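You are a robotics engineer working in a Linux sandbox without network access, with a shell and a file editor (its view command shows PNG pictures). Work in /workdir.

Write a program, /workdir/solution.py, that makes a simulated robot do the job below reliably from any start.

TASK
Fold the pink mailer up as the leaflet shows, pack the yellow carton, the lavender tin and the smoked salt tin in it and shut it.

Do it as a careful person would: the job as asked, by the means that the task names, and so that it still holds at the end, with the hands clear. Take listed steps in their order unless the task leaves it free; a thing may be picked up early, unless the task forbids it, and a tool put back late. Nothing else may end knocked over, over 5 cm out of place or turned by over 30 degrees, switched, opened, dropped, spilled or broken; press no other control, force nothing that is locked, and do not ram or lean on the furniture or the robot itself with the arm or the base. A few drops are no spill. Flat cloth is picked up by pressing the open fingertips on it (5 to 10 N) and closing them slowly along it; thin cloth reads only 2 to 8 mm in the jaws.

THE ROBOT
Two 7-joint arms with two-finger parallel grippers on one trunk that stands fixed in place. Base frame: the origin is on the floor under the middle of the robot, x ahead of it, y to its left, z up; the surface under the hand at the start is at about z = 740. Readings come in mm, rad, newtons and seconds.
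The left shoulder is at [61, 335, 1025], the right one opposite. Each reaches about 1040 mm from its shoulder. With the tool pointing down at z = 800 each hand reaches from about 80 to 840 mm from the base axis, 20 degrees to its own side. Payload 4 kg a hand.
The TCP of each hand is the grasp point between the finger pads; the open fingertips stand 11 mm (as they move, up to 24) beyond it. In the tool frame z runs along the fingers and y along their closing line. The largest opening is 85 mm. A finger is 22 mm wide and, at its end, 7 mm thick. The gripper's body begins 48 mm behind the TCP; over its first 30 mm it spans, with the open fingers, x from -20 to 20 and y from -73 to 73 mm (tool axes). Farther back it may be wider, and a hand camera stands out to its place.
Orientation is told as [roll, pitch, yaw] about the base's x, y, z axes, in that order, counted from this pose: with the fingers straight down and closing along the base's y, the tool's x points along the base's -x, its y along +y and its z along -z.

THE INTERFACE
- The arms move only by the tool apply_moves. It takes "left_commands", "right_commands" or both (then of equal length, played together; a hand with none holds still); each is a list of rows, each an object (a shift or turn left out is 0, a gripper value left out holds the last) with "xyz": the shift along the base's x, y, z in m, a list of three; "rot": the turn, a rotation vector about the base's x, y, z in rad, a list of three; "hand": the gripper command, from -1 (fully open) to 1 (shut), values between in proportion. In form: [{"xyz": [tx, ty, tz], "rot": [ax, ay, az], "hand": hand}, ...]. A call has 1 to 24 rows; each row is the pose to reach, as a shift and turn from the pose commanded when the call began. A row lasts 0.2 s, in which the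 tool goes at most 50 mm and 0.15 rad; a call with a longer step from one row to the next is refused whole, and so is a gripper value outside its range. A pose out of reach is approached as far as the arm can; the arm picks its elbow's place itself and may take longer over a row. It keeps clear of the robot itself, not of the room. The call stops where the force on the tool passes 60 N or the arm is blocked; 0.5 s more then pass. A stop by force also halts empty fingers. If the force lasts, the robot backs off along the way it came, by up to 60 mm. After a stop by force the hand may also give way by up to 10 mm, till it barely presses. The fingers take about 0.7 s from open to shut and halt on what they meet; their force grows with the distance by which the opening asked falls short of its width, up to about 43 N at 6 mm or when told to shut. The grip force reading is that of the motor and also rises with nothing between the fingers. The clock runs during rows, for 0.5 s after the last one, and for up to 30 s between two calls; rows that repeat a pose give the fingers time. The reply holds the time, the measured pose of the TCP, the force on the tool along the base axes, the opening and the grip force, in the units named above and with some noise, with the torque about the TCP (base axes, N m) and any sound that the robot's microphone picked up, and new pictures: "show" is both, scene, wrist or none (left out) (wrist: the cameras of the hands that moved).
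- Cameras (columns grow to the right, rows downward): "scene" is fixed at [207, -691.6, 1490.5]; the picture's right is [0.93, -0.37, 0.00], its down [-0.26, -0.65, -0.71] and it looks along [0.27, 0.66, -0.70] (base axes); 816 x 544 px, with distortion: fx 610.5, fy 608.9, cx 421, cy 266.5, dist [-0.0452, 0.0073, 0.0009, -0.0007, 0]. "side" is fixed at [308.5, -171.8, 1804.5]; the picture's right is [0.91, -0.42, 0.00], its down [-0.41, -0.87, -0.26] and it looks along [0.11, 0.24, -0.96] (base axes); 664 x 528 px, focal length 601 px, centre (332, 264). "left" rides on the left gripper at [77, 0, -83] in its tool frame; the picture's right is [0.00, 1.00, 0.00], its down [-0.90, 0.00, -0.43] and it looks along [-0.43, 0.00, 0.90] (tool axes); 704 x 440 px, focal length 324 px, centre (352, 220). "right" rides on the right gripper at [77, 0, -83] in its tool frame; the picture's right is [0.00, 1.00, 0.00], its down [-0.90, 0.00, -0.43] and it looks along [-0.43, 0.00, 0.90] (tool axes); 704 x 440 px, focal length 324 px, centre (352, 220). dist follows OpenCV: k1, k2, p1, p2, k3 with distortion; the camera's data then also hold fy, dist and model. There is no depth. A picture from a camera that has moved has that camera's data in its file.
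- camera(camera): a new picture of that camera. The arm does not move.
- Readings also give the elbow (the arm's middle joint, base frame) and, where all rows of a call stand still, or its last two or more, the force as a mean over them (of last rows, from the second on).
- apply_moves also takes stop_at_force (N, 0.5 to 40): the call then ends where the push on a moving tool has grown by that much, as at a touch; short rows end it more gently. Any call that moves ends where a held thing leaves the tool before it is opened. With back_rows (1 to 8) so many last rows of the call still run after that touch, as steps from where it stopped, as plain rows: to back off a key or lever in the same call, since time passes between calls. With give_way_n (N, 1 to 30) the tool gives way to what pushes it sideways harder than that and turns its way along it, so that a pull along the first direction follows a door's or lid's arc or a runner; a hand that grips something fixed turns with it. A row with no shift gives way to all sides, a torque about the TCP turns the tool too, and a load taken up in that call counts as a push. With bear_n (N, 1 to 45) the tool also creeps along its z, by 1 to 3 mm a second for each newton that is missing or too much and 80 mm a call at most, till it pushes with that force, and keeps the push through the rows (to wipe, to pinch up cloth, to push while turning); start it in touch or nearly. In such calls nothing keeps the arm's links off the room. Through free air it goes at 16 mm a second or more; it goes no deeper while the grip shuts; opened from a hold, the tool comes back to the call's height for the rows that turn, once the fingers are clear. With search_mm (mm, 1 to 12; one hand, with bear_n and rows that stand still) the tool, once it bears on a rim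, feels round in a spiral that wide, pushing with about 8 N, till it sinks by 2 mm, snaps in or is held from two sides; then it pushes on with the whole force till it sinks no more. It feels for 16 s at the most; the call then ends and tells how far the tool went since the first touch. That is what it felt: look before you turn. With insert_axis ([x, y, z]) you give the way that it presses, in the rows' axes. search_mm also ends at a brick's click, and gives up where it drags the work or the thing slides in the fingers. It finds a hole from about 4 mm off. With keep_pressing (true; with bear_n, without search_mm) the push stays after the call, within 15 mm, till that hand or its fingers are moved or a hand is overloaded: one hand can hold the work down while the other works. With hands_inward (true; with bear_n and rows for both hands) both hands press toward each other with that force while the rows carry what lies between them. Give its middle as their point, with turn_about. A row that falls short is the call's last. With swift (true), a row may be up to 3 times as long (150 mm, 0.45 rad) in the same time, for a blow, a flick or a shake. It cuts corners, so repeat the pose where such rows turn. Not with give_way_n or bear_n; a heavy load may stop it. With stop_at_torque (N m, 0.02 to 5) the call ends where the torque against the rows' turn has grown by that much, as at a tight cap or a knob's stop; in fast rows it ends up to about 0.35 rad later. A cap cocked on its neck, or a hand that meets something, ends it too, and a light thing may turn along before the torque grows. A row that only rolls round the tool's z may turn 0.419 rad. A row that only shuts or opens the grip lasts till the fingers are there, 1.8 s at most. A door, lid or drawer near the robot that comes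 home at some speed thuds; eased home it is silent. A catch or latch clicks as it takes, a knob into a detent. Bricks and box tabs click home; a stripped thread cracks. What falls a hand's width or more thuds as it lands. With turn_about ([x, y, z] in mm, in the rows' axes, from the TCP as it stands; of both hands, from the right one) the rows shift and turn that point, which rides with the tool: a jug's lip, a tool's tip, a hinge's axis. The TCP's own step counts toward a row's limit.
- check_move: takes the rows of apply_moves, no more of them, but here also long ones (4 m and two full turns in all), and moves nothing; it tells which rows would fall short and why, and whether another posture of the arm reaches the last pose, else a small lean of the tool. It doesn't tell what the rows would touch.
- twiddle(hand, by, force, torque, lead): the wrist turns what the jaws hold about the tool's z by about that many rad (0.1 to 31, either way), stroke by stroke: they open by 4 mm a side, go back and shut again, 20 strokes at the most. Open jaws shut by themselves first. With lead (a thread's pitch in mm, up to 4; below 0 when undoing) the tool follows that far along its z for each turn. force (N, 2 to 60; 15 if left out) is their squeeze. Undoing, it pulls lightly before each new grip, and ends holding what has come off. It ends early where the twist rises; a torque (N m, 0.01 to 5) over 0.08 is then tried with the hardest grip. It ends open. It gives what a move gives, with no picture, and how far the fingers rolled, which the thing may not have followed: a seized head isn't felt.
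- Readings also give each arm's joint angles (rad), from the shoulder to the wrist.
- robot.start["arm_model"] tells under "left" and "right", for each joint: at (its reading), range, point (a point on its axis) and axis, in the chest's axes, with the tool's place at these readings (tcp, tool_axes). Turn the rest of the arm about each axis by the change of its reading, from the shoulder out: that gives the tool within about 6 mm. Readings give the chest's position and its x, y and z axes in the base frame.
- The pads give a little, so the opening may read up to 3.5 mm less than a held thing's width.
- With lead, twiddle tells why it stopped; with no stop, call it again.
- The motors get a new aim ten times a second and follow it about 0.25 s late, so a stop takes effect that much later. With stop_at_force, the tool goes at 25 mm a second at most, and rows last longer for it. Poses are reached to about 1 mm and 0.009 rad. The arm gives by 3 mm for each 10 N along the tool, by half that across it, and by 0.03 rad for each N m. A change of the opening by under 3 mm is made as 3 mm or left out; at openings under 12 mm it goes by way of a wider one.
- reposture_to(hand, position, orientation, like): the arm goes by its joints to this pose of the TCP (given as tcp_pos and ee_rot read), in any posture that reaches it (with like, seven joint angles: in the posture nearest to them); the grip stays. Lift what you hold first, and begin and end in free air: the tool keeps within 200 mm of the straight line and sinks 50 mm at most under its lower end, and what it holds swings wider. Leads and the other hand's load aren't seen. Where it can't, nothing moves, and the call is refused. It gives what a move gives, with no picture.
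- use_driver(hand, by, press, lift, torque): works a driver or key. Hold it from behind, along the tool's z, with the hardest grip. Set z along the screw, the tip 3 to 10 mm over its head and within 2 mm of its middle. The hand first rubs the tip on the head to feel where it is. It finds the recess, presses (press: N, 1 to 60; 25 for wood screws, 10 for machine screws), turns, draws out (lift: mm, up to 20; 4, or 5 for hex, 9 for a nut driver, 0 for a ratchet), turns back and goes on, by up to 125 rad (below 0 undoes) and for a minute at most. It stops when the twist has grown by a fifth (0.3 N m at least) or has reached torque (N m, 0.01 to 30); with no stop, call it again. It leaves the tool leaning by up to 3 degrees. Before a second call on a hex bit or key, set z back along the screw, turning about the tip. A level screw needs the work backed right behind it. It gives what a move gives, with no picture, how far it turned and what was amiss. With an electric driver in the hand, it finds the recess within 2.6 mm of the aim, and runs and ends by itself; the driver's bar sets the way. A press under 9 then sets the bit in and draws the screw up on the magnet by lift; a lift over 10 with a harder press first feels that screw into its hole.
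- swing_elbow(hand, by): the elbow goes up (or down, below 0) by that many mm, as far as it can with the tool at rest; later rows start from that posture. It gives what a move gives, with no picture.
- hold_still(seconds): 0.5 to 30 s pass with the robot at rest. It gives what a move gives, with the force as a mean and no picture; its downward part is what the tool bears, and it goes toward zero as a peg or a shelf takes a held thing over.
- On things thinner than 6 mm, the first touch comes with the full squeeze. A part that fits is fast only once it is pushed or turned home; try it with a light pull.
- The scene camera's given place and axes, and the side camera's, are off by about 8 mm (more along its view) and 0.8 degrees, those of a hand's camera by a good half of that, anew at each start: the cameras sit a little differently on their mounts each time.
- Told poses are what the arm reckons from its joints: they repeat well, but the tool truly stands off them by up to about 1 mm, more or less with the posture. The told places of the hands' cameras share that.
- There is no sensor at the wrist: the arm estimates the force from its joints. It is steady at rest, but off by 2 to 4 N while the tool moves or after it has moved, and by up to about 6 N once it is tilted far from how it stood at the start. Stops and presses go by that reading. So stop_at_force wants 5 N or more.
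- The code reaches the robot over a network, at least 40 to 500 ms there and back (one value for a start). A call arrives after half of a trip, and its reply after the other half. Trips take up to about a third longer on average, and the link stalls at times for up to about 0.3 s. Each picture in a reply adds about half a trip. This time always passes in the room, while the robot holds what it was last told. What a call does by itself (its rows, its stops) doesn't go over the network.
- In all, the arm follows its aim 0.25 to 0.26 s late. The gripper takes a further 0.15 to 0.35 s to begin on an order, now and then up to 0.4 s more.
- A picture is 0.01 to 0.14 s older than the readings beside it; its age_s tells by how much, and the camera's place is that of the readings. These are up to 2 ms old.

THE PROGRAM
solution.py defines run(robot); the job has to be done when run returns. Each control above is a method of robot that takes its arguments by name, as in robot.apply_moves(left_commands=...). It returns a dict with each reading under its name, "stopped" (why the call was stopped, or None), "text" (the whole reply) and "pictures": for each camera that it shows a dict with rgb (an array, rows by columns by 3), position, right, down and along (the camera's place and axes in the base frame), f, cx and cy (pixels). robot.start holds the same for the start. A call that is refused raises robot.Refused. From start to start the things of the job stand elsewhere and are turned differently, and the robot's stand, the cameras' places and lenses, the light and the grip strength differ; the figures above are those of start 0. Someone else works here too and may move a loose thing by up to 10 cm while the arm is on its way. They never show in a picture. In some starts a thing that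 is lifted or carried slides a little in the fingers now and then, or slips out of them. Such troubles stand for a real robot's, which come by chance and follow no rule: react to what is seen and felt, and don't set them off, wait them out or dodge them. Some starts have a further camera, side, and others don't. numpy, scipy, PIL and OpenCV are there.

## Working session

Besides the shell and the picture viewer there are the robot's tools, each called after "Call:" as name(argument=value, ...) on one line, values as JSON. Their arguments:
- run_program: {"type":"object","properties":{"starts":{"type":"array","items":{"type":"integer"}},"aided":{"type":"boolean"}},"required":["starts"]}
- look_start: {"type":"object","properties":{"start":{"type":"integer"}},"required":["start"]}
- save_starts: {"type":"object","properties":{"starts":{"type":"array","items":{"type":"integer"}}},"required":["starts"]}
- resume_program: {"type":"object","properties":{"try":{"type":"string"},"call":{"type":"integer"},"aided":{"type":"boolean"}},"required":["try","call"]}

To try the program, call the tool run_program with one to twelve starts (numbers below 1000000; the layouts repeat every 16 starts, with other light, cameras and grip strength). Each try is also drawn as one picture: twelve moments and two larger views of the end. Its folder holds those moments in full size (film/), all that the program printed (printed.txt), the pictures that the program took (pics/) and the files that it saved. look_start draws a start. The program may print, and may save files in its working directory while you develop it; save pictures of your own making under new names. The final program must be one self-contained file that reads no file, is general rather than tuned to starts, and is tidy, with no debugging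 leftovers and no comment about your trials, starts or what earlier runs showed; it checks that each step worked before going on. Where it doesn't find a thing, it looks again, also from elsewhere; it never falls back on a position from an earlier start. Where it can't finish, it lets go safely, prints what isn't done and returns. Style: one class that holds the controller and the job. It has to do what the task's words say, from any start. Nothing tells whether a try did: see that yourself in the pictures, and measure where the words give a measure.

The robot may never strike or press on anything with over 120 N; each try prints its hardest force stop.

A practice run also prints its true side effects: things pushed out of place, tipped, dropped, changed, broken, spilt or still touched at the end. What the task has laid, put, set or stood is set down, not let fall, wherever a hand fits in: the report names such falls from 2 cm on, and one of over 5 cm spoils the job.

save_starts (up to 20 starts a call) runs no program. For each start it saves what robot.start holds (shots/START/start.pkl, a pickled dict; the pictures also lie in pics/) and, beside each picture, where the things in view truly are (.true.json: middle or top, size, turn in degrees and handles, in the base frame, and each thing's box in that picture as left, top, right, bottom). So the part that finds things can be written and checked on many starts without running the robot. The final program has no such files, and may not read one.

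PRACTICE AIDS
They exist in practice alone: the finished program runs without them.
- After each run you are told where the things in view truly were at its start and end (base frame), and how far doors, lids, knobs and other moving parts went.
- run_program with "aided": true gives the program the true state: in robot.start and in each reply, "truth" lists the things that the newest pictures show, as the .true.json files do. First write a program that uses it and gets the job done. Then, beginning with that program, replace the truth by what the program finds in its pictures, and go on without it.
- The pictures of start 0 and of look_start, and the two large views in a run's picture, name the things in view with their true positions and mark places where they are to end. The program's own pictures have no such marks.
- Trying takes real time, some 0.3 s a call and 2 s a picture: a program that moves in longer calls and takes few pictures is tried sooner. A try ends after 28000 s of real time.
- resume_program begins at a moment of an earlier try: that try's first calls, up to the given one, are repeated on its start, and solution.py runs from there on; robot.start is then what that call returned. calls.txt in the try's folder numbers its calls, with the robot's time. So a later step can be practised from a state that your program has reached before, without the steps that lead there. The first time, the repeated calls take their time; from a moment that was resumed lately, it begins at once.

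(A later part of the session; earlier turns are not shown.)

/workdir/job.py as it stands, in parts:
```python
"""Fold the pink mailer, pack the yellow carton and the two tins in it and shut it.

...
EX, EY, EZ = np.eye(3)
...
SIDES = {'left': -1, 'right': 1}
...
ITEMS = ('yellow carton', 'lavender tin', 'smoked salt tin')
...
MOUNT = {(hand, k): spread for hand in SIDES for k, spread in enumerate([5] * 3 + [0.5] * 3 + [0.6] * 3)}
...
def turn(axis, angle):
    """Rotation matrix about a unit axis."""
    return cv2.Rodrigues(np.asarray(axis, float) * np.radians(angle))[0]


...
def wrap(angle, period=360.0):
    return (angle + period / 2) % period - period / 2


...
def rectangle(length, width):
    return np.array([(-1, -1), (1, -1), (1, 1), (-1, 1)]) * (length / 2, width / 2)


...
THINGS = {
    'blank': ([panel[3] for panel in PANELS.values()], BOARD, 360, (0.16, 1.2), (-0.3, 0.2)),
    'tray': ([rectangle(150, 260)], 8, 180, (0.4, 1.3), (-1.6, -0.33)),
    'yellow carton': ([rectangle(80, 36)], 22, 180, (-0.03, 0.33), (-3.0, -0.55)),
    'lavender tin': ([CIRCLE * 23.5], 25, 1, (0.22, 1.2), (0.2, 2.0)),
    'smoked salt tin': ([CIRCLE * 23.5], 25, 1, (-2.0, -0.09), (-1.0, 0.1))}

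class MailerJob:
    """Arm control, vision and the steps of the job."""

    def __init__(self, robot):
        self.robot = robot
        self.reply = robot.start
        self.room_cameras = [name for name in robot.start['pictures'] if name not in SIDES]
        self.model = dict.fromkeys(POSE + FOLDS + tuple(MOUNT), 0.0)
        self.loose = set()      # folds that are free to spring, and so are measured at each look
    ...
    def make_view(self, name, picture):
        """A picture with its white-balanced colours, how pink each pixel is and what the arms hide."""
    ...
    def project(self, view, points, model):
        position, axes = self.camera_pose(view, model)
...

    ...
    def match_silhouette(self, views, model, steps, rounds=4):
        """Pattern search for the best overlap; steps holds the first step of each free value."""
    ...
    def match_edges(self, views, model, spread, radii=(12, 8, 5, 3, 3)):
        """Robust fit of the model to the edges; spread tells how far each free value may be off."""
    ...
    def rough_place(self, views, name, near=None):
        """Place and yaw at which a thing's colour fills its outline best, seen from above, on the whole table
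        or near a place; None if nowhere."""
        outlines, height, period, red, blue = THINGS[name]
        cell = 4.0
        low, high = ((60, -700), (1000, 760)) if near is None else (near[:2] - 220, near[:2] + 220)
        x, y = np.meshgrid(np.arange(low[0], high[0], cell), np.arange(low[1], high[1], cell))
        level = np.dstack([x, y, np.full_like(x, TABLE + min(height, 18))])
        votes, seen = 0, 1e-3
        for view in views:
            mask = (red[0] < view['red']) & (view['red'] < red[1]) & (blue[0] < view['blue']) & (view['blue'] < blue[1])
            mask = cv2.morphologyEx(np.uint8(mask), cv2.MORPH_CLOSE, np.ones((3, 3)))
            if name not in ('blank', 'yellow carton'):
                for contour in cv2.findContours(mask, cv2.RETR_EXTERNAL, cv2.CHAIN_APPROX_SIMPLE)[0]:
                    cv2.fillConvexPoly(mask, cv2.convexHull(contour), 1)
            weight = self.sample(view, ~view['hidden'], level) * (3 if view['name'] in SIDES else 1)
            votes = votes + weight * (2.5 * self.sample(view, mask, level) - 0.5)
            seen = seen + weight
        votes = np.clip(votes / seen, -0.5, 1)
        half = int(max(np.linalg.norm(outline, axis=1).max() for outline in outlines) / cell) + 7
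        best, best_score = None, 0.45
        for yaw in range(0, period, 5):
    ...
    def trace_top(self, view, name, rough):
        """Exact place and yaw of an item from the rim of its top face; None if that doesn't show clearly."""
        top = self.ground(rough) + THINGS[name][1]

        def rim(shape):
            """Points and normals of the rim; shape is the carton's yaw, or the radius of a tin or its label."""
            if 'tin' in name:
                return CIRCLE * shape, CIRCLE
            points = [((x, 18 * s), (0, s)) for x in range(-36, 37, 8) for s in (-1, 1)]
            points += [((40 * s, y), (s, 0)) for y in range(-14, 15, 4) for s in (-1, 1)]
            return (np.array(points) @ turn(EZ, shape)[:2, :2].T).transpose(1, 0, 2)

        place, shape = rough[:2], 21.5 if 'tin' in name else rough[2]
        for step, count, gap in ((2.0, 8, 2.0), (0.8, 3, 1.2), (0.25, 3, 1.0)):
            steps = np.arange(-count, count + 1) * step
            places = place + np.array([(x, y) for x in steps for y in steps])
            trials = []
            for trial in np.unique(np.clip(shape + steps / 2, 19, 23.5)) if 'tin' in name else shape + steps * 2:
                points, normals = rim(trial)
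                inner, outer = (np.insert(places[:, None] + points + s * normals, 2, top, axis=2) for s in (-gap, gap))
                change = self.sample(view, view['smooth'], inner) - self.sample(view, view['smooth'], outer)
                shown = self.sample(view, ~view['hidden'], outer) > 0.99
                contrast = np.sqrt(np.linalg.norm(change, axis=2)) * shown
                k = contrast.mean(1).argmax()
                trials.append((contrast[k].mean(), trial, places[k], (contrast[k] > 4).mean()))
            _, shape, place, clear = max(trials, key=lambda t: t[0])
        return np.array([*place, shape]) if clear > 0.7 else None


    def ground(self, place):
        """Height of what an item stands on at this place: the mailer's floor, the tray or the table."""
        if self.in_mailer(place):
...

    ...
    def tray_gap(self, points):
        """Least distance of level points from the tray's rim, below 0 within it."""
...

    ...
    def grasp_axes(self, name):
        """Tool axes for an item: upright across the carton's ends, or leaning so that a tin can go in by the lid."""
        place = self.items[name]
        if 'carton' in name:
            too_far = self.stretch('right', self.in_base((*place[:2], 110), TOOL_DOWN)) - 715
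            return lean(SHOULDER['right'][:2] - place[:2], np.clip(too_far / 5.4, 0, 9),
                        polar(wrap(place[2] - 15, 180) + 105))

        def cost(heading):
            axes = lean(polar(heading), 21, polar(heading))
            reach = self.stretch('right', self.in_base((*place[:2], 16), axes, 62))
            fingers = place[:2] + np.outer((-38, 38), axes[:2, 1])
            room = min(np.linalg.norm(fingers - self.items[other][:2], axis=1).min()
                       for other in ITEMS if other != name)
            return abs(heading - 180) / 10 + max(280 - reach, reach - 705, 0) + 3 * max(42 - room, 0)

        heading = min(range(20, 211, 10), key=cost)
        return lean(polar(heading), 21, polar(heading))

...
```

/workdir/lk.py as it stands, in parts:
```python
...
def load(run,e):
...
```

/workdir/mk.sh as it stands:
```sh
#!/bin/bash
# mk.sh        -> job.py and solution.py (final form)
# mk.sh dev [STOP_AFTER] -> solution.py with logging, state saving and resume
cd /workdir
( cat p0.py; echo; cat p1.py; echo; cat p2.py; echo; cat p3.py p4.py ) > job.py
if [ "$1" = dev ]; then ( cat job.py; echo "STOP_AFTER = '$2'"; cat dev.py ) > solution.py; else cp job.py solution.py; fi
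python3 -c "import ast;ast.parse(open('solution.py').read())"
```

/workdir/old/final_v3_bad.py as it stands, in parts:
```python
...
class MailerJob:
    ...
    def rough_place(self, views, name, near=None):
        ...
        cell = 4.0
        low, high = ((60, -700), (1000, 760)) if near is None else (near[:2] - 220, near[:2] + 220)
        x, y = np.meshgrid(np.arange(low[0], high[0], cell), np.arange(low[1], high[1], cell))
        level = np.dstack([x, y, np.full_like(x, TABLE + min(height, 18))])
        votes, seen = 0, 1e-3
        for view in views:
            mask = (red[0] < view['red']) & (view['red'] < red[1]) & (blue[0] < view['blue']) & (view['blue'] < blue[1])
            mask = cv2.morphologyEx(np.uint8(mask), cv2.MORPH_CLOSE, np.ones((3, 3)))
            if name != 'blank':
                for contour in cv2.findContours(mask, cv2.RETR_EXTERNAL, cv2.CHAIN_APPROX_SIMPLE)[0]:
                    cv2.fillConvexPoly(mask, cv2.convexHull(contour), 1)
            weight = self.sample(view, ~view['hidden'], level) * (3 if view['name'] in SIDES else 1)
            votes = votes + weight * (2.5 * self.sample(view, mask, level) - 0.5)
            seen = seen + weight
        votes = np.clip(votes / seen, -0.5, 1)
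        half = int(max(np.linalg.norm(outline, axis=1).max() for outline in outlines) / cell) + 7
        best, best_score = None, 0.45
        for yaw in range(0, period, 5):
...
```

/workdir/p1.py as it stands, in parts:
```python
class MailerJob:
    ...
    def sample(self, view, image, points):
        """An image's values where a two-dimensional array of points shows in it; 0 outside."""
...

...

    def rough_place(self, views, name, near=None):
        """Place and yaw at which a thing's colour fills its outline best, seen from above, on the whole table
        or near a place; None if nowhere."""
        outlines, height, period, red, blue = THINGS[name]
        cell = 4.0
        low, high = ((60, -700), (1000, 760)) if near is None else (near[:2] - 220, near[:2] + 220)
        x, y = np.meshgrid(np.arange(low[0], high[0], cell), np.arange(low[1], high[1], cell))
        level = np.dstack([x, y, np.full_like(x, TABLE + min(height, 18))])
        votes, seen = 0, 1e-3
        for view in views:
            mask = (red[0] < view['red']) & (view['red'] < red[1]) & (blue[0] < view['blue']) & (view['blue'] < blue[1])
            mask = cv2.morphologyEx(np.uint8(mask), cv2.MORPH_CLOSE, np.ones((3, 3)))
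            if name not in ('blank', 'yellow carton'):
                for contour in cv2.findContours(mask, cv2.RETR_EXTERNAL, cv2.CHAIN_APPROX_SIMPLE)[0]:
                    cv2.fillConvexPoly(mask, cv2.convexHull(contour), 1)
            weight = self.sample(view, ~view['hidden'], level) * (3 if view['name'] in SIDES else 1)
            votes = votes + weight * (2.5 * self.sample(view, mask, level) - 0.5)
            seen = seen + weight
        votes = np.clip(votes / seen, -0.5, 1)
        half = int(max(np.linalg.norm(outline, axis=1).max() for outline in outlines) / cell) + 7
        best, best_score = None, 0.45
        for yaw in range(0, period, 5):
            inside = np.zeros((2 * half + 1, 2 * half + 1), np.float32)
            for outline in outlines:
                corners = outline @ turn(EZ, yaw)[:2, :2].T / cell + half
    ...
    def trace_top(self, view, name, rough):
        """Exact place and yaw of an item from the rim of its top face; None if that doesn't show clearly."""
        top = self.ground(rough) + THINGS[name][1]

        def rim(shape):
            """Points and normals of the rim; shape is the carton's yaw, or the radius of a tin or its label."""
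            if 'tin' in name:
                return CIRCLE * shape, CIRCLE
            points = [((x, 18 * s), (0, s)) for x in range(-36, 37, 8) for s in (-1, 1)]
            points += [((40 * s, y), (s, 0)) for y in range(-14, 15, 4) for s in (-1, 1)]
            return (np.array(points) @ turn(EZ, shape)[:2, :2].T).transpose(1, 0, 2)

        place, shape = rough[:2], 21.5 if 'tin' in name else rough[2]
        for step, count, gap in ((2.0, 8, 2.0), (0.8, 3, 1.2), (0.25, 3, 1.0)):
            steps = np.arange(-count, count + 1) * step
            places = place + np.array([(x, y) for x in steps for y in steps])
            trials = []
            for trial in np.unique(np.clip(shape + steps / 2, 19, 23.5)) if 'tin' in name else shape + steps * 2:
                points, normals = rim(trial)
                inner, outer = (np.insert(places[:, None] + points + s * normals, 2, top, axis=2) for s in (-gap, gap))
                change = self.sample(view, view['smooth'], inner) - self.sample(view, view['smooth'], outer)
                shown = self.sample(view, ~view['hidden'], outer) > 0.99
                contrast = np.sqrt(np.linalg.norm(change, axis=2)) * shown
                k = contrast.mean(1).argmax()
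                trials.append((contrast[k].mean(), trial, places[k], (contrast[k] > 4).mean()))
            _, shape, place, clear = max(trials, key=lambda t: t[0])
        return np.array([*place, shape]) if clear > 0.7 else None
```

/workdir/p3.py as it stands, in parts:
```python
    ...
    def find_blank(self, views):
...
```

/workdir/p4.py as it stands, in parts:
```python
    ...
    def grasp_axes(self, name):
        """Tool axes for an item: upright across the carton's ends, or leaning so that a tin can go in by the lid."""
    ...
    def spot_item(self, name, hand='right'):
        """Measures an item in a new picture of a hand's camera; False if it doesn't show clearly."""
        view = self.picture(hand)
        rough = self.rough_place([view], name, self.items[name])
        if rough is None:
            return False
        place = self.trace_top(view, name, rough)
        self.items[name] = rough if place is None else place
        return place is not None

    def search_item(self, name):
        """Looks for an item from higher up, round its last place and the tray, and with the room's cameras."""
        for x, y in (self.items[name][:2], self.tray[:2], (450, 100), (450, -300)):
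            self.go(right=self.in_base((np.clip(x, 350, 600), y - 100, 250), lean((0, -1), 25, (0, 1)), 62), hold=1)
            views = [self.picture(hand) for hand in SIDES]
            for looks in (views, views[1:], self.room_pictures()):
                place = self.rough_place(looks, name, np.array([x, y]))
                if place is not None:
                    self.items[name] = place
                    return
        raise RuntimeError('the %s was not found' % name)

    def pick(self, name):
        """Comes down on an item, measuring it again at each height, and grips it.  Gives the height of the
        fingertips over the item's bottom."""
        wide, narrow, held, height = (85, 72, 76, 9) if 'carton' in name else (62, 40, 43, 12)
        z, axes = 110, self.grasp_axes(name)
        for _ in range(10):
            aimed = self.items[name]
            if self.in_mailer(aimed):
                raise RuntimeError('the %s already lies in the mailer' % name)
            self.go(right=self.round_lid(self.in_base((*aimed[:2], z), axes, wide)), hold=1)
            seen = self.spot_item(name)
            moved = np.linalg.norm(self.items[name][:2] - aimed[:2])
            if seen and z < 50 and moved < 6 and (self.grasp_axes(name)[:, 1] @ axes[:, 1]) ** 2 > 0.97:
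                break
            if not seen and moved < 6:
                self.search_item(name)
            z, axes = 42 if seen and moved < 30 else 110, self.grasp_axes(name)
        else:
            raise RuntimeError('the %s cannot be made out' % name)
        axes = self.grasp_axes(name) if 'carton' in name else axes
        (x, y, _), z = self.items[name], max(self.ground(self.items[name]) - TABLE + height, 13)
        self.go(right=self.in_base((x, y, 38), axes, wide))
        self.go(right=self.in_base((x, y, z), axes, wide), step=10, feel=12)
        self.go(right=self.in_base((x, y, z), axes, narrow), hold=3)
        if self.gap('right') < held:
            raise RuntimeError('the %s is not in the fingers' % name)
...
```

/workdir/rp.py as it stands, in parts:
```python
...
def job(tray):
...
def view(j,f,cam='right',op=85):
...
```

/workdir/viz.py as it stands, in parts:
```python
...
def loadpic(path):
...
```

```bash
cd /workdir; cat > ds.py <<'EOF'
"""dataset of item looks from unaided runs -> ds.pkl"""
import glob,os,pickle,sys
from rp import *
from multiprocessing import Pool
cv2.setNumThreads(1)
def one(d):
    fs=sorted(f[:-4] for f in glob.glob(d+'/pics/*.png')); j=job([0,0,0])
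    sv=[f for f in fs if not os.path.basename(f).startswith('000') and f.endswith(('left','right'))][:6]
    vs=[view(j,f,f.split('_')[-1],30) for f in sv]
    if not j.find_blank(vs): return None
    m=j.match_silhouette(vs,j.model,dict(x=6,y=6,yaw=2))[0]
    m=j.match_edges(vs,m,{'x':30,'y':30,'yaw':10,**MOUNT},(20,16,12,9,6,4,3,3))
    j.model.update({k:m[k] for k in MOUNT}); j.model.update(x=425,y=230,yaw=-90)
    room=[j.make_view(c,viz.loadpic(d+'/pics/000_'+c)) for c in ('scene','side') if os.path.exists(d+'/pics/000_%s.png'%c)]
    j.tray=j.rough_place(room+vs,'tray'); items={n:j.rough_place(room+vs,n,j.tray) for n in ITEMS}
    out=[]
    for f in fs:
        if f.endswith('right') and int(os.path.basename(f).split('_')[0])>150:
            p=viz.loadpic(f); v=view(j,f)
            tip=v['tcp']
            if tip[2]<890 and j.tray_gap(tip[:2])<40: out.append((f,tip))
    return dict(d=d,model=j.model,tray=j.tray,items=items,pics=out)
if __name__=='__main__':
    ds=[d for r in sys.argv[1:] for d in sorted(glob.glob('runs/%s_*'%r))]
    old=pickle.load(open('ds.pkl','rb')) if os.path.exists('ds.pkl') else []
    with Pool(2) as p: R=p.map(one,ds)
    pickle.dump(old+[r for r in R if r],open('ds.pkl','wb'))
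    for r in R: print(r and (r['d'][5:],len(r['pics']),[n[0] for n in ITEMS if r['items'][n] is None]),end=' ')
EOF
export OMP_NUM_THREADS=1 OPENBLAS_NUM_THREADS=1; time python3 ds.py 055 060 066 077
```

```text
('055_start100', 6, []) ('055_start101', 6, []) ('055_start102', 6, []) ('055_start103', 6, ['l']) ('055_start104', 6, []) ('055_start105', 0, []) ('055_start106', 6, []) ('055_start107', 6, []) ('055_start108', 7, []) ('055_start109', 6, []) ('055_start110', 6, []) ('055_start111', 6, []) ('060_start112', 6, ['l']) ('060_start113', 6, ['s']) ('060_start114', 6, []) ('060_start115', 6, []) ('060_start116', 6, []) ('060_start117', 8, ['y', 's']) ('060_start118', 8, []) ('060_start119', 6, ['l']) ('060_start120', 6, []) ('060_start121', 7, []) ('060_start126', 6, []) ('060_start127', 6, []) ('066_start122', 6, []) ('066_start123', 6, []) ('066_start124', 6, []) ('066_start125', 6, []) ('066_start128', 6, []) ('066_start129', 6, []) ('066_start130', 6, []) ('066_start131', 40, []) ('066_start134', 6, []) ('066_start135', 6, []) ('066_start137', 6, []) ('066_start142', 6, []) ('077_start144', 6, ['l']) ('077_start145', 6, []) ('077_start146', 6, []) ('077_start147', 6, []) ('077_start148', 8, []) ('077_start149', 40, []) ('077_start150', 6, []) ('077_start151', 8, []) ('077_start152', 6, ['l']) ('077_start153', 6, []) ('077_start154', 6, []) ('077_start155', 6, []) 
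real	0m41.767s
user	1m14.496s
sys	0m1.860s
```

```bash
cd /workdir; cat > t5.py <<'EOF'
import pickle,rp,sys
from rp import *
from multiprocessing import Pool
cv2.setNumThreads(1)
base=open('job.py').read().replace("        return np.array([*place, shape]) if clear > 0.7 else None","        self.dbg=clear\n        return np.array([*place, shape]) if clear > 0.7 else None")
H="            if name not in ('blank', 'yellow carton'):\n"
assert H in base
V={'nohull':base,'hull':base.replace(H,"            if name != 'blank':\n"),
   'open':base.replace(H,"            if 'carton' in name:\n                mask = cv2.morphologyEx(mask, cv2.MORPH_OPEN, np.ones((5, 5)))\n            if name != 'blank':\n")}
C={}
for k,s in V.items():
    n={}; exec(s,n); C[k]=n['MailerJob']
def one(r):
    out=[]
    for f,tip in r['pics'][:12]:
        rp.MailerJob=C['hull']; j=job(r['tray']); j.model=r['model']; v=view(j,f)
        res={}
        for k,c in C.items():
            ro=c.rough_place(j,[v],'yellow carton',np.array(tip)); j.dbg=0
            res[k]=(ro,None if ro is None else j.trace_top(v,'yellow carton',ro),j.dbg)
        good=[x[1] for x in res.values() if x[1] is not None]
        if good and np.linalg.norm(good[0][:2]-tip[:2])<100 or not good and any(x[0] is not None and np.linalg.norm(x[0][:2]-tip[:2])<40 for x in res.values()): out.append((f,tip,res))
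    return out
if __name__=='__main__':
    with Pool(2) as p: R=sum(p.map(one,pickle.load(open('ds.pkl','rb'))),[])
    E={k:[] for k in C}
    for f,tip,res in R:
        best=max(res.values(),key=lambda x:x[2]); line=[]
        for k,(ro,t,c) in res.items():
            e=(99,99) if ro is None or best[1] is None else (np.linalg.norm(ro[:2]-best[1][:2]),abs(wrap(ro[2]-best[1][2],180)))
            E[k].append((*e,c)); line.append('%s %.0f/%.0f c%.2f'%(k,*e,c))
        if any(E[k][-1][0]>9 or E[k][-1][1]>12 or E[k][-1][2]<.85 for k in C): print(f[5:],'z%.0f'%(tip[2]-750),*line,sep=' | ')
    for k in C: a=np.array(E[k]); print(k,len(a),np.percentile(a[:,0],[50,90,100]),np.percentile(a[:,1],[50,90,100]),(a[:,2]>.7).mean())
EOF
export OMP_NUM_THREADS=1 OPENBLAS_NUM_THREADS=1; time python3 t5.py
```

```text
055_start100/pics/246_right | z117 | nohull 99/99 c0.00 | hull 99/99 c0.42 | open 99/99 c0.00
055_start100/pics/248_right | z48 | nohull 99/99 c0.00 | hull 99/99 c0.39 | open 99/99 c0.00
055_start101/pics/195_right | z42 | nohull 25/8 c0.61 | hull 1/3 c1.00 | open 21/8 c0.78
055_start101/pics/242_right | z117 | nohull 99/99 c0.00 | hull 99/99 c0.56 | open 99/99 c0.00
055_start101/pics/245_right | z48 | nohull 99/99 c0.00 | hull 99/99 c0.44 | open 99/99 c0.00
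055_start102/pics/255_right | z48 | nohull 99/99 c0.00 | hull 99/99 c0.36 | open 99/99 c0.00
055_start103/pics/244_right | z117 | nohull 99/99 c0.00 | hull 99/99 c0.67 | open 99/99 c0.00
055_start103/pics/246_right | z49 | nohull 99/99 c0.00 | hull 99/99 c0.36 | open 99/99 c0.00
055_start104/pics/207_right | z42 | nohull 24/2 c0.67 | hull 2/2 c1.00 | open 4/12 c1.00
055_start104/pics/256_right | z48 | nohull 99/99 c0.00 | hull 99/99 c0.64 | open 99/99 c0.00
055_start106/pics/246_right | z47 | nohull 99/99 c0.00 | hull 99/99 c0.58 | open 99/99 c0.00
055_start107/pics/209_right | z39 | nohull 12/4 c0.72 | hull 12/4 c0.72 | open 12/4 c0.72
055_start107/pics/227_right | z115 | nohull 99/99 c0.00 | hull 13/37 c0.78 | open 99/99 c0.00
055_start107/pics/229_right | z47 | nohull 99/99 c0.00 | hull 13/18 c0.86 | open 4/32 c0.83
055_start107/pics/256_right | z115 | nohull 99/99 c0.00 | hull 99/99 c0.53 | open 99/99 c0.00
055_start107/pics/258_right | z47 | nohull 99/99 c0.00 | hull 99/99 c0.44 | open 99/99 c0.00
055_start108/pics/241_right | z117 | nohull 99/99 c0.00 | hull 99/99 c0.42 | open 99/99 c0.00
055_start108/pics/243_right | z48 | nohull 99/99 c0.00 | hull 99/99 c0.39 | open 99/99 c0.00
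055_start109/pics/245_right | z49 | nohull 99/99 c0.00 | hull 99/99 c0.44 | open 99/99 c0.00
055_start110/pics/245_right | z49 | nohull 99/99 c0.00 | hull 99/99 c0.42 | open 99/99 c0.00
055_start111/pics/195_right | z42 | nohull 21/8 c0.67 | hull 1/8 c1.00 | open 13/8 c1.00
055_start111/pics/242_right | z117 | nohull 99/99 c0.00 | hull 99/99 c0.53 | open 99/99 c0.00
055_start111/pics/244_right | z48 | nohull 99/99 c0.00 | hull 99/99 c0.42 | open 99/99 c0.00
060_start112/pics/242_right | z116 | nohull 99/99 c0.00 | hull 99/99 c0.53 | open 99/99 c0.00
060_start112/pics/245_right | z48 | nohull 99/99 c0.00 | hull 99/99 c0.39 | open 99/99 c0.00
060_start113/pics/265_right | z116 | nohull 99/99 c0.00 | hull 99/99 c0.64 | open 99/99 c0.00
060_start113/pics/267_right | z48 | nohull 99/99 c0.00 | hull 99/99 c0.33 | open 99/99 c0.00
060_start114/pics/239_right | z117 | nohull 99/99 c0.00 | hull 99/99 c0.47 | open 99/99 c0.00
060_start114/pics/241_right | z48 | nohull 99/99 c0.00 | hull 99/99 c0.47 | open 99/99 c0.00
060_start115/pics/278_right | z116 | nohull 99/99 c0.00 | hull 99/99 c0.67 | open 99/99 c0.00
060_start115/pics/280_right | z47 | nohull 99/99 c0.00 | hull 99/99 c0.56 | open 99/99 c0.00
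060_start116/pics/247_right | z117 | nohull 99/99 c0.00 | hull 99/99 c0.42 | open 99/99 c0.00
060_start116/pics/249_right | z49 | nohull 99/99 c0.00 | hull 99/99 c0.42 | open 99/99 c0.00
060_start117/pics/193_right | z41 | nohull 20/7 c0.81 | hull 1/7 c1.00 | open 20/7 c0.81
060_start117/pics/245_right | z116 | nohull 99/99 c0.00 | hull 99/99 c0.53 | open 99/99 c0.00
060_start117/pics/247_right | z48 | nohull 99/99 c0.00 | hull 99/99 c0.44 | open 99/99 c0.00
060_start118/pics/245_right | z49 | nohull 99/99 c0.00 | hull 99/99 c0.47 | open 99/99 c0.00
060_start119/pics/258_right | z48 | nohull 99/99 c0.00 | hull 99/99 c0.36 | open 99/99 c0.00
060_start120/pics/193_right | z42 | nohull 26/3 c0.69 | hull 2/3 c1.00 | open 18/3 c1.00
060_start120/pics/243_right | z48 | nohull 99/99 c0.00 | hull 99/99 c0.61 | open 99/99 c0.00
060_start121/pics/267_right | z117 | nohull 99/99 c0.00 | hull 99/99 c0.58 | open 99/99 c0.00
060_start121/pics/269_right | z48 | nohull 99/99 c0.00 | hull 99/99 c0.50 | open 99/99 c0.00
060_start126/pics/246_right | z48 | nohull 99/99 c0.00 | hull 99/99 c0.42 | open 99/99 c0.00
060_start127/pics/197_right | z41 | nohull 28/3 c0.58 | hull 2/2 c1.00 | open 20/8 c0.78
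060_start127/pics/244_right | z115 | nohull 99/99 c0.00 | hull 99/99 c0.67 | open 99/99 c0.00
060_start127/pics/247_right | z47 | nohull 99/99 c0.00 | hull 99/99 c0.44 | open 99/99 c0.00
066_start122/pics/289_right | z49 | nohull 99/99 c0.00 | hull 99/99 c0.58 | open 99/99 c0.00
066_start123/pics/270_right | z117 | nohull 99/99 c0.00 | hull 99/99 c0.56 | open 99/99 c0.00
066_start123/pics/272_right | z49 | nohull 99/99 c0.00 | hull 99/99 c0.47 | open 99/99 c0.00
066_start124/pics/214_right | z117 | nohull 99/99 c0.00 | hull 16/17 c0.72 | open 99/99 c0.00
066_start124/pics/243_right | z116 | nohull 99/99 c0.00 | hull 99/99 c0.53 | open 99/99 c0.00
066_start124/pics/245_right | z48 | nohull 99/99 c0.00 | hull 99/99 c0.50 | open 99/99 c0.00
066_start125/pics/255_right | z117 | nohull 99/99 c0.00 | hull 99/99 c0.53 | open 99/99 c0.00
066_start125/pics/257_right | z48 | nohull 99/99 c0.00 | hull 99/99 c0.42 | open 99/99 c0.00
066_start128/pics/243_right | z117 | nohull 99/99 c0.00 | hull 99/99 c0.53 | open 99/99 c0.00
066_start128/pics/245_right | z49 | nohull 99/99 c0.00 | hull 99/99 c0.36 | open 99/99 c0.00
066_start129/pics/260_right | z117 | nohull 99/99 c0.00 | hull 99/99 c0.67 | open 99/99 c0.00
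066_start129/pics/262_right | z48 | nohull 99/99 c0.00 | hull 99/99 c0.47 | open 99/99 c0.00
066_start130/pics/240_right | z116 | nohull 99/99 c0.00 | hull 99/99 c0.56 | open 99/99 c0.00
066_start130/pics/242_right | z48 | nohull 99/99 c0.00 | hull 99/99 c0.42 | open 99/99 c0.00
066_start131/pics/211_right | z42 | nohull 3/2 c1.00 | hull 26/83 c0.64 | open 2/2 c1.00
066_start131/pics/215_right | z42 | nohull 2/2 c1.00 | hull 23/57 c0.64 | open 2/2 c1.00
066_start131/pics/219_right | z42 | nohull 5/2 c1.00 | hull 23/47 c0.64 | open 1/2 c1.00
066_start131/pics/223_right | z42 | nohull 2/2 c1.00 | hull 23/57 c0.67 | open 2/2 c1.00
066_start131/pics/240_right | z42 | nohull 2/2 c1.00 | hull 23/47 c0.58 | open 2/2 c1.00
066_start134/pics/289_right | z117 | nohull 99/99 c0.00 | hull 99/99 c0.61 | open 99/99 c0.00
066_start134/pics/291_right | z49 | nohull 99/99 c0.00 | hull 99/99 c0.42 | open 99/99 c0.00
066_start135/pics/244_right | z116 | nohull 99/99 c0.00 | hull 99/99 c0.69 | open 99/99 c0.00
066_start135/pics/246_right | z48 | nohull 99/99 c0.00 | hull 99/99 c0.44 | open 99/99 c0.00
066_start137/pics/210_right | z43 | nohull 15/47 c0.67 | hull 3/2 c1.00 | open 10/17 c1.00
066_start137/pics/257_right | z117 | nohull 99/99 c0.00 | hull 99/99 c0.58 | open 99/99 c0.00
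066_start137/pics/259_right | z48 | nohull 99/99 c0.00 | hull 99/99 c0.58 | open 99/99 c0.00
066_start142/pics/248_right | z49 | nohull 99/99 c0.00 | hull 99/99 c0.42 | open 99/99 c0.00
077_start144/pics/241_right | z116 | nohull 99/99 c0.00 | hull 99/99 c0.61 | open 99/99 c0.00
077_start144/pics/243_right | z49 | nohull 99/99 c0.00 | hull 99/99 c0.53 | open 99/99 c0.00
077_start145/pics/240_right | z116 | nohull 99/99 c0.00 | hull 99/99 c0.67 | open 99/99 c0.00
077_start145/pics/242_right | z49 | nohull 99/99 c0.00 | hull 99/99 c0.42 | open 99/99 c0.00
077_start146/pics/244_right | z49 | nohull 99/99 c0.00 | hull 99/99 c0.39 | open 99/99 c0.00
077_start147/pics/241_right | z117 | nohull 99/99 c0.00 | hull 99/99 c0.64 | open 99/99 c0.00
077_start147/pics/243_right | z49 | nohull 99/99 c0.00 | hull 99/99 c0.58 | open 99/99 c0.00
077_start148/pics/247_right | z48 | nohull 99/99 c0.00 | hull 99/99 c0.58 | open 99/99 c0.00
077_start149/pics/196_right | z42 | nohull 19/7 c1.00 | hull 3/7 c1.00 | open 19/7 c1.00
077_start149/pics/200_right | z42 | nohull 19/7 c1.00 | hull 3/7 c1.00 | open 19/7 c1.00
077_start149/pics/204_right | z42 | nohull 19/7 c1.00 | hull 3/7 c1.00 | open 19/7 c1.00
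077_start149/pics/209_right | z42 | nohull 27/2 c0.64 | hull 3/7 c1.00 | open 19/7 c1.00
077_start149/pics/213_right | z42 | nohull 19/7 c1.00 | hull 4/7 c1.00 | open 19/7 c1.00
077_start149/pics/230_right | z43 | nohull 16/7 c1.00 | hull 2/3 c1.00 | open 12/7 c1.00
077_start150/pics/240_right | z117 | nohull 99/99 c0.00 | hull 99/99 c0.61 | open 99/99 c0.00
077_start150/pics/242_right | z49 | nohull 99/99 c0.00 | hull 99/99 c0.42 | open 99/99 c0.00
077_start151/pics/247_right | z117 | nohull 99/99 c0.00 | hull 99/99 c0.64 | open 99/99 c0.00
077_start151/pics/249_right | z49 | nohull 99/99 c0.00 | hull 99/99 c0.39 | open 99/99 c0.00
077_start152/pics/191_right | z41 | nohull 18/3 c1.00 | hull 3/7 c1.00 | open 6/7 c1.00
077_start152/pics/241_right | z49 | nohull 99/99 c0.00 | hull 99/99 c0.53 | open 99/99 c0.00
077_start153/pics/238_right | z118 | nohull 99/99 c0.00 | hull 99/99 c0.64 | open 99/99 c0.00
077_start153/pics/240_right | z49 | nohull 99/99 c0.00 | hull 99/99 c0.53 | open 99/99 c0.00
077_start154/pics/243_right | z49 | nohull 99/99 c0.00 | hull 99/99 c0.56 | open 99/99 c0.00
077_start155/pics/209_right | z117 | nohull 99/99 c0.00 | hull 16/8 c0.75 | open 99/99 c0.00
077_start155/pics/238_right | z116 | nohull 99/99 c0.00 | hull 99/99 c0.56 | open 99/99 c0.00
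077_start155/pics/240_right | z49 | nohull 99/99 c0.00 | hull 99/99 c0.42 | open 99/99 c0.00
nohull 195 [ 5.7 99.  99. ] [ 5.1 99.  99. ] 0.558974358974359
hull 195 [ 4.8 99.  99. ] [ 4. 99. 99.] 0.5897435897435898
open 195 [ 5.6 99.  99. ] [ 5.1 99.  99. ] 0.6
real	0m27.703s
user	0m51.501s
sys	0m0.513s
```

```bash
cd /workdir; python3 - <<'EOF'
s=open('p1.py').read()
old=s[s.index("            mask = (red[0] < view['red'])"):s.index("            weight = self.sample(view, ~view['hidden'], level)")]
s=s.replace(old,'')
s=s.replace("            votes = votes + weight * (2.5 * self.sample(view, mask, level) - 0.5)","            votes = votes + weight * (2.5 * self.sample(view, self.colour_mask(view, name), level) - 0.5)")
s=s.replace("        outlines, height, period, red, blue = THINGS[name]\n","        outlines, height, period = THINGS[name][:3]\n")
s=s.replace("    def rough_place(self, views, name, near=None):",'''    def colour_mask(self, view, name):
        """Where a thing's colour shows; the gaps that labels and glare leave in a convex thing are filled."""
        red, blue = THINGS[name][3:]
        mask = (red[0] < view['red']) & (view['red'] < red[1]) & (blue[0] < view['blue']) & (view['blue'] < blue[1])
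        mask = cv2.morphologyEx(np.uint8(mask), cv2.MORPH_CLOSE, np.ones((3, 3)))
        if 'carton' in name:
            # The edge of the green tin against the orange tray blurs into yellow.
            mask[cv2.dilate(self.colour_mask(view, 'smoked salt tin'), np.ones((7, 7))) > 0] = 0
        if name != 'blank':
            for contour in cv2.findContours(mask, cv2.RETR_EXTERNAL, cv2.CHAIN_APPROX_SIMPLE)[0]:
                cv2.fillConvexPoly(mask, cv2.convexHull(contour), 1)
        return mask

    def rough_place(self, views, name, near=None):''')
s=s.replace('''"""Exact place and yaw of an item from the rim of its top face; None if that doesn't show clearly."""''','''"""Exact place and yaw of an item from the rim of its top face, and the share of the rim that shows."""''')
s=s.replace("        return np.array([*place, shape]) if clear > 0.7 else None","        return np.array([*place, shape]), clear")
open('p1.py','w').write(s)
s=open('p4.py').read()
old=s[s.index("        place = self.trace_top(view, name, rough)"):s.index("    def search_item")]
s=s.replace(old,'''        guesses = [guess for guess in (rough, self.items[name]) if np.linalg.norm(guess[:2] - rough[:2]) < 40]
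        place, clear = max((self.trace_top(view, name, guess) for guess in guesses), key=lambda trace: trace[1])
        self.items[name] = place if clear > 0.7 else rough
        return clear > 0.7

''')
s=s.replace("        z, axes = 110, self.grasp_axes(name)\n","        z, low, axes = 110, 42, self.grasp_axes(name)\n")
s=s.replace("if seen and z < 50 and moved < 6","if seen and z <= low and moved < 6")
s=s.replace("            z, axes = 42 if seen and moved < 30 else 110, self.grasp_axes(name)\n","""            if not seen and z == low:
                low += 17
            z, axes = low if seen and moved < 30 else 110, self.grasp_axes(name)
""")
open('p4.py','w').write(s)
EOF
./mk.sh; cat > t5.py <<'EOF'
import pickle,rp,sys
from rp import *
from multiprocessing import Pool
cv2.setNumThreads(1)
def one(r):
    out=[]; j=job(r['tray']); j.model=r['model']
    for f,tip in r['pics'][:12]:
        v=view(j,f); res=[]
        for name in ITEMS:
            ro=j.rough_place([v],name,np.array(tip))
            if ro is None: continue
            t,c=j.trace_top(v,name,ro); res.append((np.linalg.norm(ro[:2]-tip[:2]),name,np.linalg.norm(ro[:2]-t[:2]),abs(wrap(ro[2]-t[2],180))*('carton' in name),c,t))
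        out.append((f,tip,sorted(res,key=lambda x:x[0])))
    return out
if __name__=='__main__':
    with Pool(2) as p: R=sum(p.map(one,pickle.load(open('ds.pkl','rb'))),[])
    E={n:[] for n in ITEMS}
    for f,tip,res in R:
        near=[x for x in res if x[0]<40]
        if not near: print(f[5:],'z%.0f'%(tip[2]-750),'none near',[(x[1][0],round(x[0]),round(x[4],2)) for x in res]); continue
        for d,name,e,a,c,t in near:
            E[name].append((e,a,c))
            if e>9 or a>12 or c<.85 or len(near)>1: print(f[5:],'z%.0f'%(tip[2]-750),name,'d%.0f e%.0f a%.0f c%.2f'%(d,e,a,c),t)
    for k in E: a=np.array(E[k]); print(k,len(a),np.percentile(a[:,0],[50,90,100]),np.percentile(a[:,1],[50,90,100]),(a[:,2]>.7).mean())
EOF
export OMP_NUM_THREADS=1 OPENBLAS_NUM_THREADS=1; time python3 t5.py
```

```text
055_start100/pics/248_right z48 smoked salt tin d16 e9 a0 c1.00 [577.7 -54.5  20.1]
055_start106/pics/246_right z47 smoked salt tin d16 e9 a0 c1.00 [ 493.3 -234.6   20.1]
055_start107/pics/209_right z39 yellow carton d4 e12 a4 c0.72 [ 683.  -111.7   91.2]
055_start107/pics/229_right z47 lavender tin d16 e9 a0 c1.00 [ 508.4 -118.1   20.2]
055_start107/pics/258_right z47 smoked salt tin d16 e10 a0 c1.00 [ 588.3 -115.1   20.2]
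055_start108/pics/212_right z49 lavender tin d18 e10 a0 c1.00 [ 421.2 -252.3   20.2]
055_start108/pics/214_right z48 lavender tin d16 e10 a0 c1.00 [ 420.6 -251.7   20.1]
055_start109/pics/245_right z49 smoked salt tin d16 e10 a0 c1.00 [595.4 -43.1  20.3]
055_start110/pics/216_right z49 lavender tin d16 e9 a0 c1.00 [477.4 -35.6  20.2]
055_start110/pics/245_right z49 smoked salt tin d16 e10 a0 c1.00 [ 452.7 -111.6   20.3]
055_start111/pics/215_right z48 lavender tin d20 e11 a0 c1.00 [ 468.2 -145.6   20.2]
060_start112/pics/216_right z49 lavender tin d16 e10 a0 c1.00 [ 455.4 -375.4   20.2]
060_start113/pics/238_right z48 lavender tin d16 e9 a0 c1.00 [ 598.1 -244.6   20.2]
060_start113/pics/267_right z48 smoked salt tin d16 e10 a0 c1.00 [ 672.7 -215.8   20.2]
060_start114/pics/241_right z48 smoked salt tin d16 e10 a0 c1.00 [ 388.9 -142.1   20.2]
060_start116/pics/220_right z49 lavender tin d16 e9 a0 c1.00 [657.1 -73.5  20.1]
060_start116/pics/249_right z49 smoked salt tin d16 e10 a0 c1.00 [579.2 -54.5  20.1]
060_start117/pics/218_right z48 lavender tin d16 e10 a0 c1.00 [ 477.3 -165.6   20.1]
060_start117/pics/247_right z48 smoked salt tin d16 e10 a0 c1.00 [ 488.1 -245.    20.1]
060_start118/pics/241_right z49 none near [('s', 69, np.float64(0.64))]
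060_start119/pics/258_right z48 smoked salt tin d16 e11 a0 c1.00 [ 698.2 -230.2   20.2]
060_start120/pics/243_right z48 smoked salt tin d18 e10 a0 c1.00 [ 330.7 -260.2   20.2]
060_start121/pics/269_right z48 smoked salt tin d14 e10 a0 c1.00 [ 387.6 -229.6   19.9]
060_start127/pics/217_right z47 lavender tin d16 e10 a0 c1.00 [ 468.6 -144.9   20. ]
066_start122/pics/260_right z49 lavender tin d16 e10 a0 c1.00 [ 571.  -258.3   20.3]
066_start122/pics/289_right z49 smoked salt tin d16 e10 a0 c1.00 [ 494.6 -234.9   20.3]
066_start123/pics/244_right z48 lavender tin d20 e11 a0 c1.00 [ 507.5 -116.5   20.4]
066_start124/pics/245_right z48 smoked salt tin d16 e11 a0 c1.00 [ 460.5 -323.    20.2]
066_start125/pics/257_right z48 smoked salt tin d16 e9 a0 c1.00 [594.4 -42.9  20.1]
066_start128/pics/216_right z48 lavender tin d16 e10 a0 c1.00 [ 455.7 -373.4   20.3]
066_start128/pics/245_right z49 smoked salt tin d16 e10 a0 c1.00 [ 467.  -294.2   20.3]
066_start130/pics/213_right z48 lavender tin d16 e10 a0 c1.00 [363.  -65.5  20.2]
066_start130/pics/242_right z48 smoked salt tin d16 e11 a0 c1.00 [ 390.  -141.    20.2]
066_start131/pics/213_right z110 yellow carton d20 e2 a2 c1.00 [ 462.3 -191.8   96.6]
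066_start131/pics/213_right z110 smoked salt tin d32 e4 a0 c1.00 [ 415.  -205.6   20.2]
066_start131/pics/217_right z110 yellow carton d24 e2 a2 c1.00 [ 462.4 -191.5   96.6]
066_start131/pics/217_right z110 smoked salt tin d29 e4 a0 c1.00 [ 415.  -205.2   20.2]
066_start131/pics/221_right z110 yellow carton d24 e2 a2 c1.00 [ 462.7 -191.8   96.6]
066_start131/pics/221_right z110 smoked salt tin d27 e4 a0 c1.00 [ 415.2 -205.8   20.2]
066_start134/pics/262_right z48 lavender tin d20 e12 a0 c1.00 [ 691.2 -109.3   20.2]
066_start142/pics/219_right z49 lavender tin d16 e10 a0 c1.00 [475.6 -36.6  20.2]
077_start144/pics/214_right z48 lavender tin d16 e10 a0 c1.00 [ 457.1 -374.9   20.2]
077_start145/pics/242_right z49 smoked salt tin d16 e9 a0 c1.00 [ 672.2 -214.3   20.4]
077_start147/pics/214_right z48 lavender tin d20 e12 a0 c1.00 [ 335.7 -220.8   19.9]
077_start148/pics/214_right z49 lavender tin d39 e11 a0 c0.86 [657.1 -43.9  20.3]
077_start148/pics/218_right z49 lavender tin d16 e10 a0 c1.00 [657.6 -44.1  20.4]
077_start148/pics/247_right z48 smoked salt tin d16 e9 a0 c1.00 [580.1 -55.9  20.2]
077_start151/pics/220_right z49 lavender tin d16 e10 a0 c1.00 [ 772.5 -199.5   20.3]
077_start151/pics/249_right z49 smoked salt tin d16 e10 a0 c1.00 [ 698.2 -229.1   20.2]
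077_start152/pics/212_right z49 lavender tin d16 e10 a0 c1.00 [ 353.8 -336.2   20.3]
077_start152/pics/241_right z49 smoked salt tin d14 e9 a0 c1.00 [ 329.6 -259.1   20.2]
077_start153/pics/211_right z49 lavender tin d16 e10 a0 c1.00 [ 384.9 -149.9   20.2]
077_start155/pics/211_right z49 lavender tin d16 e10 a0 c1.00 [ 507.4 -117.6   20.2]
yellow carton 116 [ 2.4  4.8 12.1] [2.4 4.  7.5] 1.0
lavender tin 96 [ 6.3 10.  11.8] [0. 0. 0.] 1.0
smoked salt tin 94 [ 6.7  9.7 10.9] [0. 0. 0.] 1.0
real	0m15.173s
user	0m28.082s
sys	0m0.422s
```

```bash
cd /workdir; ls runs/055_start107/pics | grep png | tr '\n' ' ' | cut -c 500-700; cat runs/055_start107/printed.txt; cat > t6.py <<'EOF'
import pickle,rp,sys
from rp import *
r=[r for r in pickle.load(open('ds.pkl','rb')) if '055_start107' in r['d']][0]
j=job(r['tray']); j.model=r['model']; print(r['tray']); ims=[]
for f,tip in r['pics'][:2]:
    v=view(j,f); ro=j.rough_place([v],'yellow carton',np.array(tip)); t,c=j.trace_top(v,'yellow carton',ro); print(f,tip,ro,t,c)
    a=np.ascontiguousarray(v['rgb'][...,::-1]); a[v['hidden']]//=2
    for p,col in ((ro,(0,0,255)),(t,(255,0,0))):
        pts=np.insert(rectangle(80,36)@turn(EZ,p[2])[:2,:2].T+p[:2],2,766,axis=1)
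        cv2.polylines(a,[j.project(v,pts,j.model).round().astype(np.int32)],True,col,1)
    ims.append(a)
print({h:np.round([j.model[h,k] for k in range(9)],1) for h in SIDES})
cv2.imwrite('v/a.png',np.hstack(ims))
EOF
python3 t6.py
```

```text
 203_left.png 204_right.png 206_right.png 209_right.png 215_left.png 223_left.png 224_right.png 225_right.png 227_right.png 229_right.png 235_left.png 243_left.png 244_right.png 245_left.png 251_left.p
raising the front wall: stopped in row 3 (left hand): the force on the tool passed its limit at 60 N (the readings are from after the stop); the commanded pose is now the measured one
The mailer is folded, packed and shut.
[ 592. -116.   90.]
runs/055_start107/pics/206_right [ 668.5 -110.2  857.7] [ 668.5 -110.2   95. ] [ 666.5 -112.    92.1] 1.0
runs/055_start107/pics/209_right [ 667.  -110.4  789.5] [ 671.  -110.4   95. ] [ 683.  -111.7   91.2] 0.7222222222222222
{'left': array([-0.4,  5.8, -0.1,  0. , -0.2,  0. ,  0.2,  0.5,  0.1]), 'right': array([  1.8,   0.2, -12.8,  -0.3,  -0.1,   0.2,  -0.2,  -0.5,   0.3])}
```

View /workdir/v/a.png

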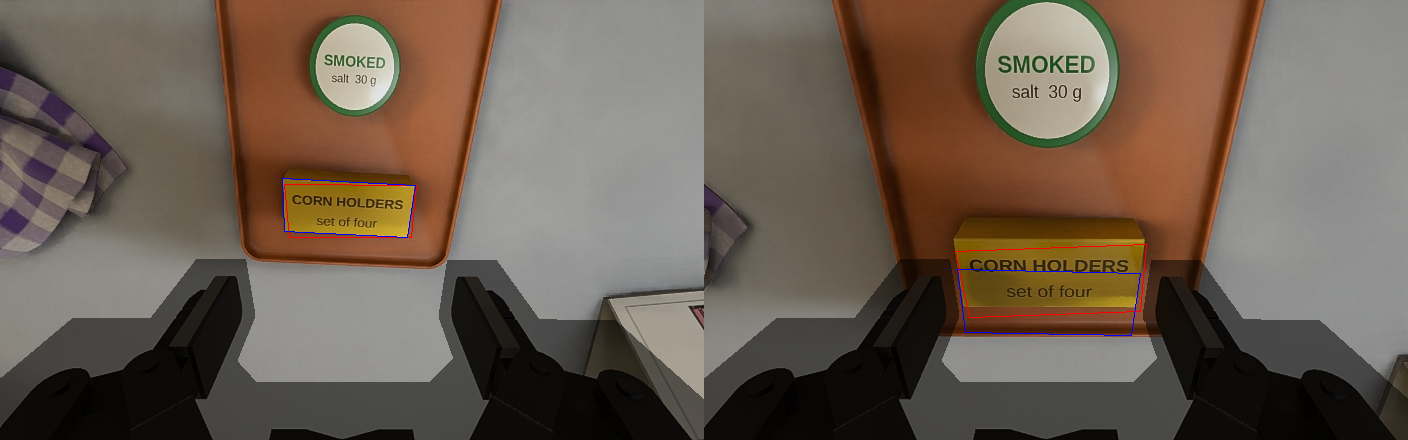

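```bash
cd /workdir; cp job.py old/job_a.py; python3 - <<'EOF'
s=open('p1.py').read()
s=s.replace("        top = self.ground(rough) + THINGS[name][1]\n","        top, mask = self.ground(rough) + THINGS[name][1], self.colour_mask(view, name)\n")
old=s[s.index("                k = contrast.mean(1).argmax()"):s.index("            _, shape, place, clear = max(")]
s=s.replace(old,"""                scores = (contrast * (1 + 2 * self.sample(view, mask, inner))).mean(1)
                k = scores.argmax()
                trials.append((scores[k], trial, places[k], (contrast[k] > 4).mean()))
""")
s=s.replace("TABLE + min(height, 18)","TABLE + min(height, 21)")
open('p1.py','w').write(s)
EOF
./mk.sh; cat > t7.py <<'EOF'
import pickle,rp,sys
from rp import *
from multiprocessing import Pool
cv2.setNumThreads(1)
n={}; exec(open('old/job_a.py').read(),n); C={'old':n['MailerJob'],'new':MailerJob}
def one(r):
    out=[]; j=job(r['tray']); rng=np.random.default_rng(1)
    for f,tip in r['pics'][:8]:
        j.model=dict(r['model']); v=view(j,f)
        ro={name:j.rough_place([v],name,np.array(tip)) for name in ITEMS}
        ro={k:x for k,x in ro.items() if x is not None and np.linalg.norm(x[:2]-tip[:2])<28}
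        for name,x in ro.items():
            t,c=j.trace_top(v,name,x); res={k:[] for k in C}
            for i in range(6):
                j.model['right',2]=r['model']['right',2]+rng.uniform(-4,4); g=t+rng.uniform(-1,1,3)*(10,10,10)
                for k,cl in C.items():
                    p,cc=cl.trace_top(j,v,name,g); res[k].append((np.linalg.norm(p[:2]-t[:2]),cc))
            j.model=dict(r['model']); p,cc=C['old'].trace_top(j,v,name,x)
            out.append((f,name,np.linalg.norm(x[:2]-t[:2]),c,np.linalg.norm(p[:2]-t[:2]),res))
    return out
if __name__=='__main__':
    with Pool(2) as p: R=sum(p.map(one,pickle.load(open('ds.pkl','rb'))),[])
    for f,name,e,c,d,res in R:
        a=np.array(res['new'])
        if c<.85 or d>1 or a[:,0].max()>3 or a[:,1].min()<.7: print(f[5:],name,'c%.2f d%.1f'%(c,d),a.T)
    for name in ITEMS:
        print(name,'rough',np.percentile([x[2] for x in R if x[1]==name],[50,90,100]))
        for k in C:
            a=np.concatenate([x[5][k] for x in R if x[1]==name]); print('  ',k,len(a),'wrong accepted',((a[:,0]>3)&(a[:,1]>.7)).sum(),'rejected',(a[:,1]<=.7).sum())
EOF
export OMP_NUM_THREADS=1 OPENBLAS_NUM_THREADS=1; time python3 t7.py
```

```text
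055_start107/pics/209_right yellow carton c1.00 d16.3 [[1.2 0.5 0.2 0.4 0.2 0.5]
 [0.8 1.  1.  0.9 1.  0.8]]
066_start123/pics/224_right yellow carton c1.00 d0.0 [[1.  0.3 0.2 0.4 0.2 0.6]
 [0.7 1.  1.  0.9 1.  0.9]]
yellow carton rough [1.9 3.2 4.7]
   old 636 wrong accepted 0 rejected 4
   new 636 wrong accepted 0 rejected 1
lavender tin rough [3.9 5.9 7.8]
   old 564 wrong accepted 0 rejected 0
   new 564 wrong accepted 0 rejected 0
smoked salt tin rough [4.1 6.4 8.6]
   old 546 wrong accepted 0 rejected 0
   new 546 wrong accepted 0 rejected 0
real	1m1.479s
user	1m58.852s
sys	0m0.572s
```

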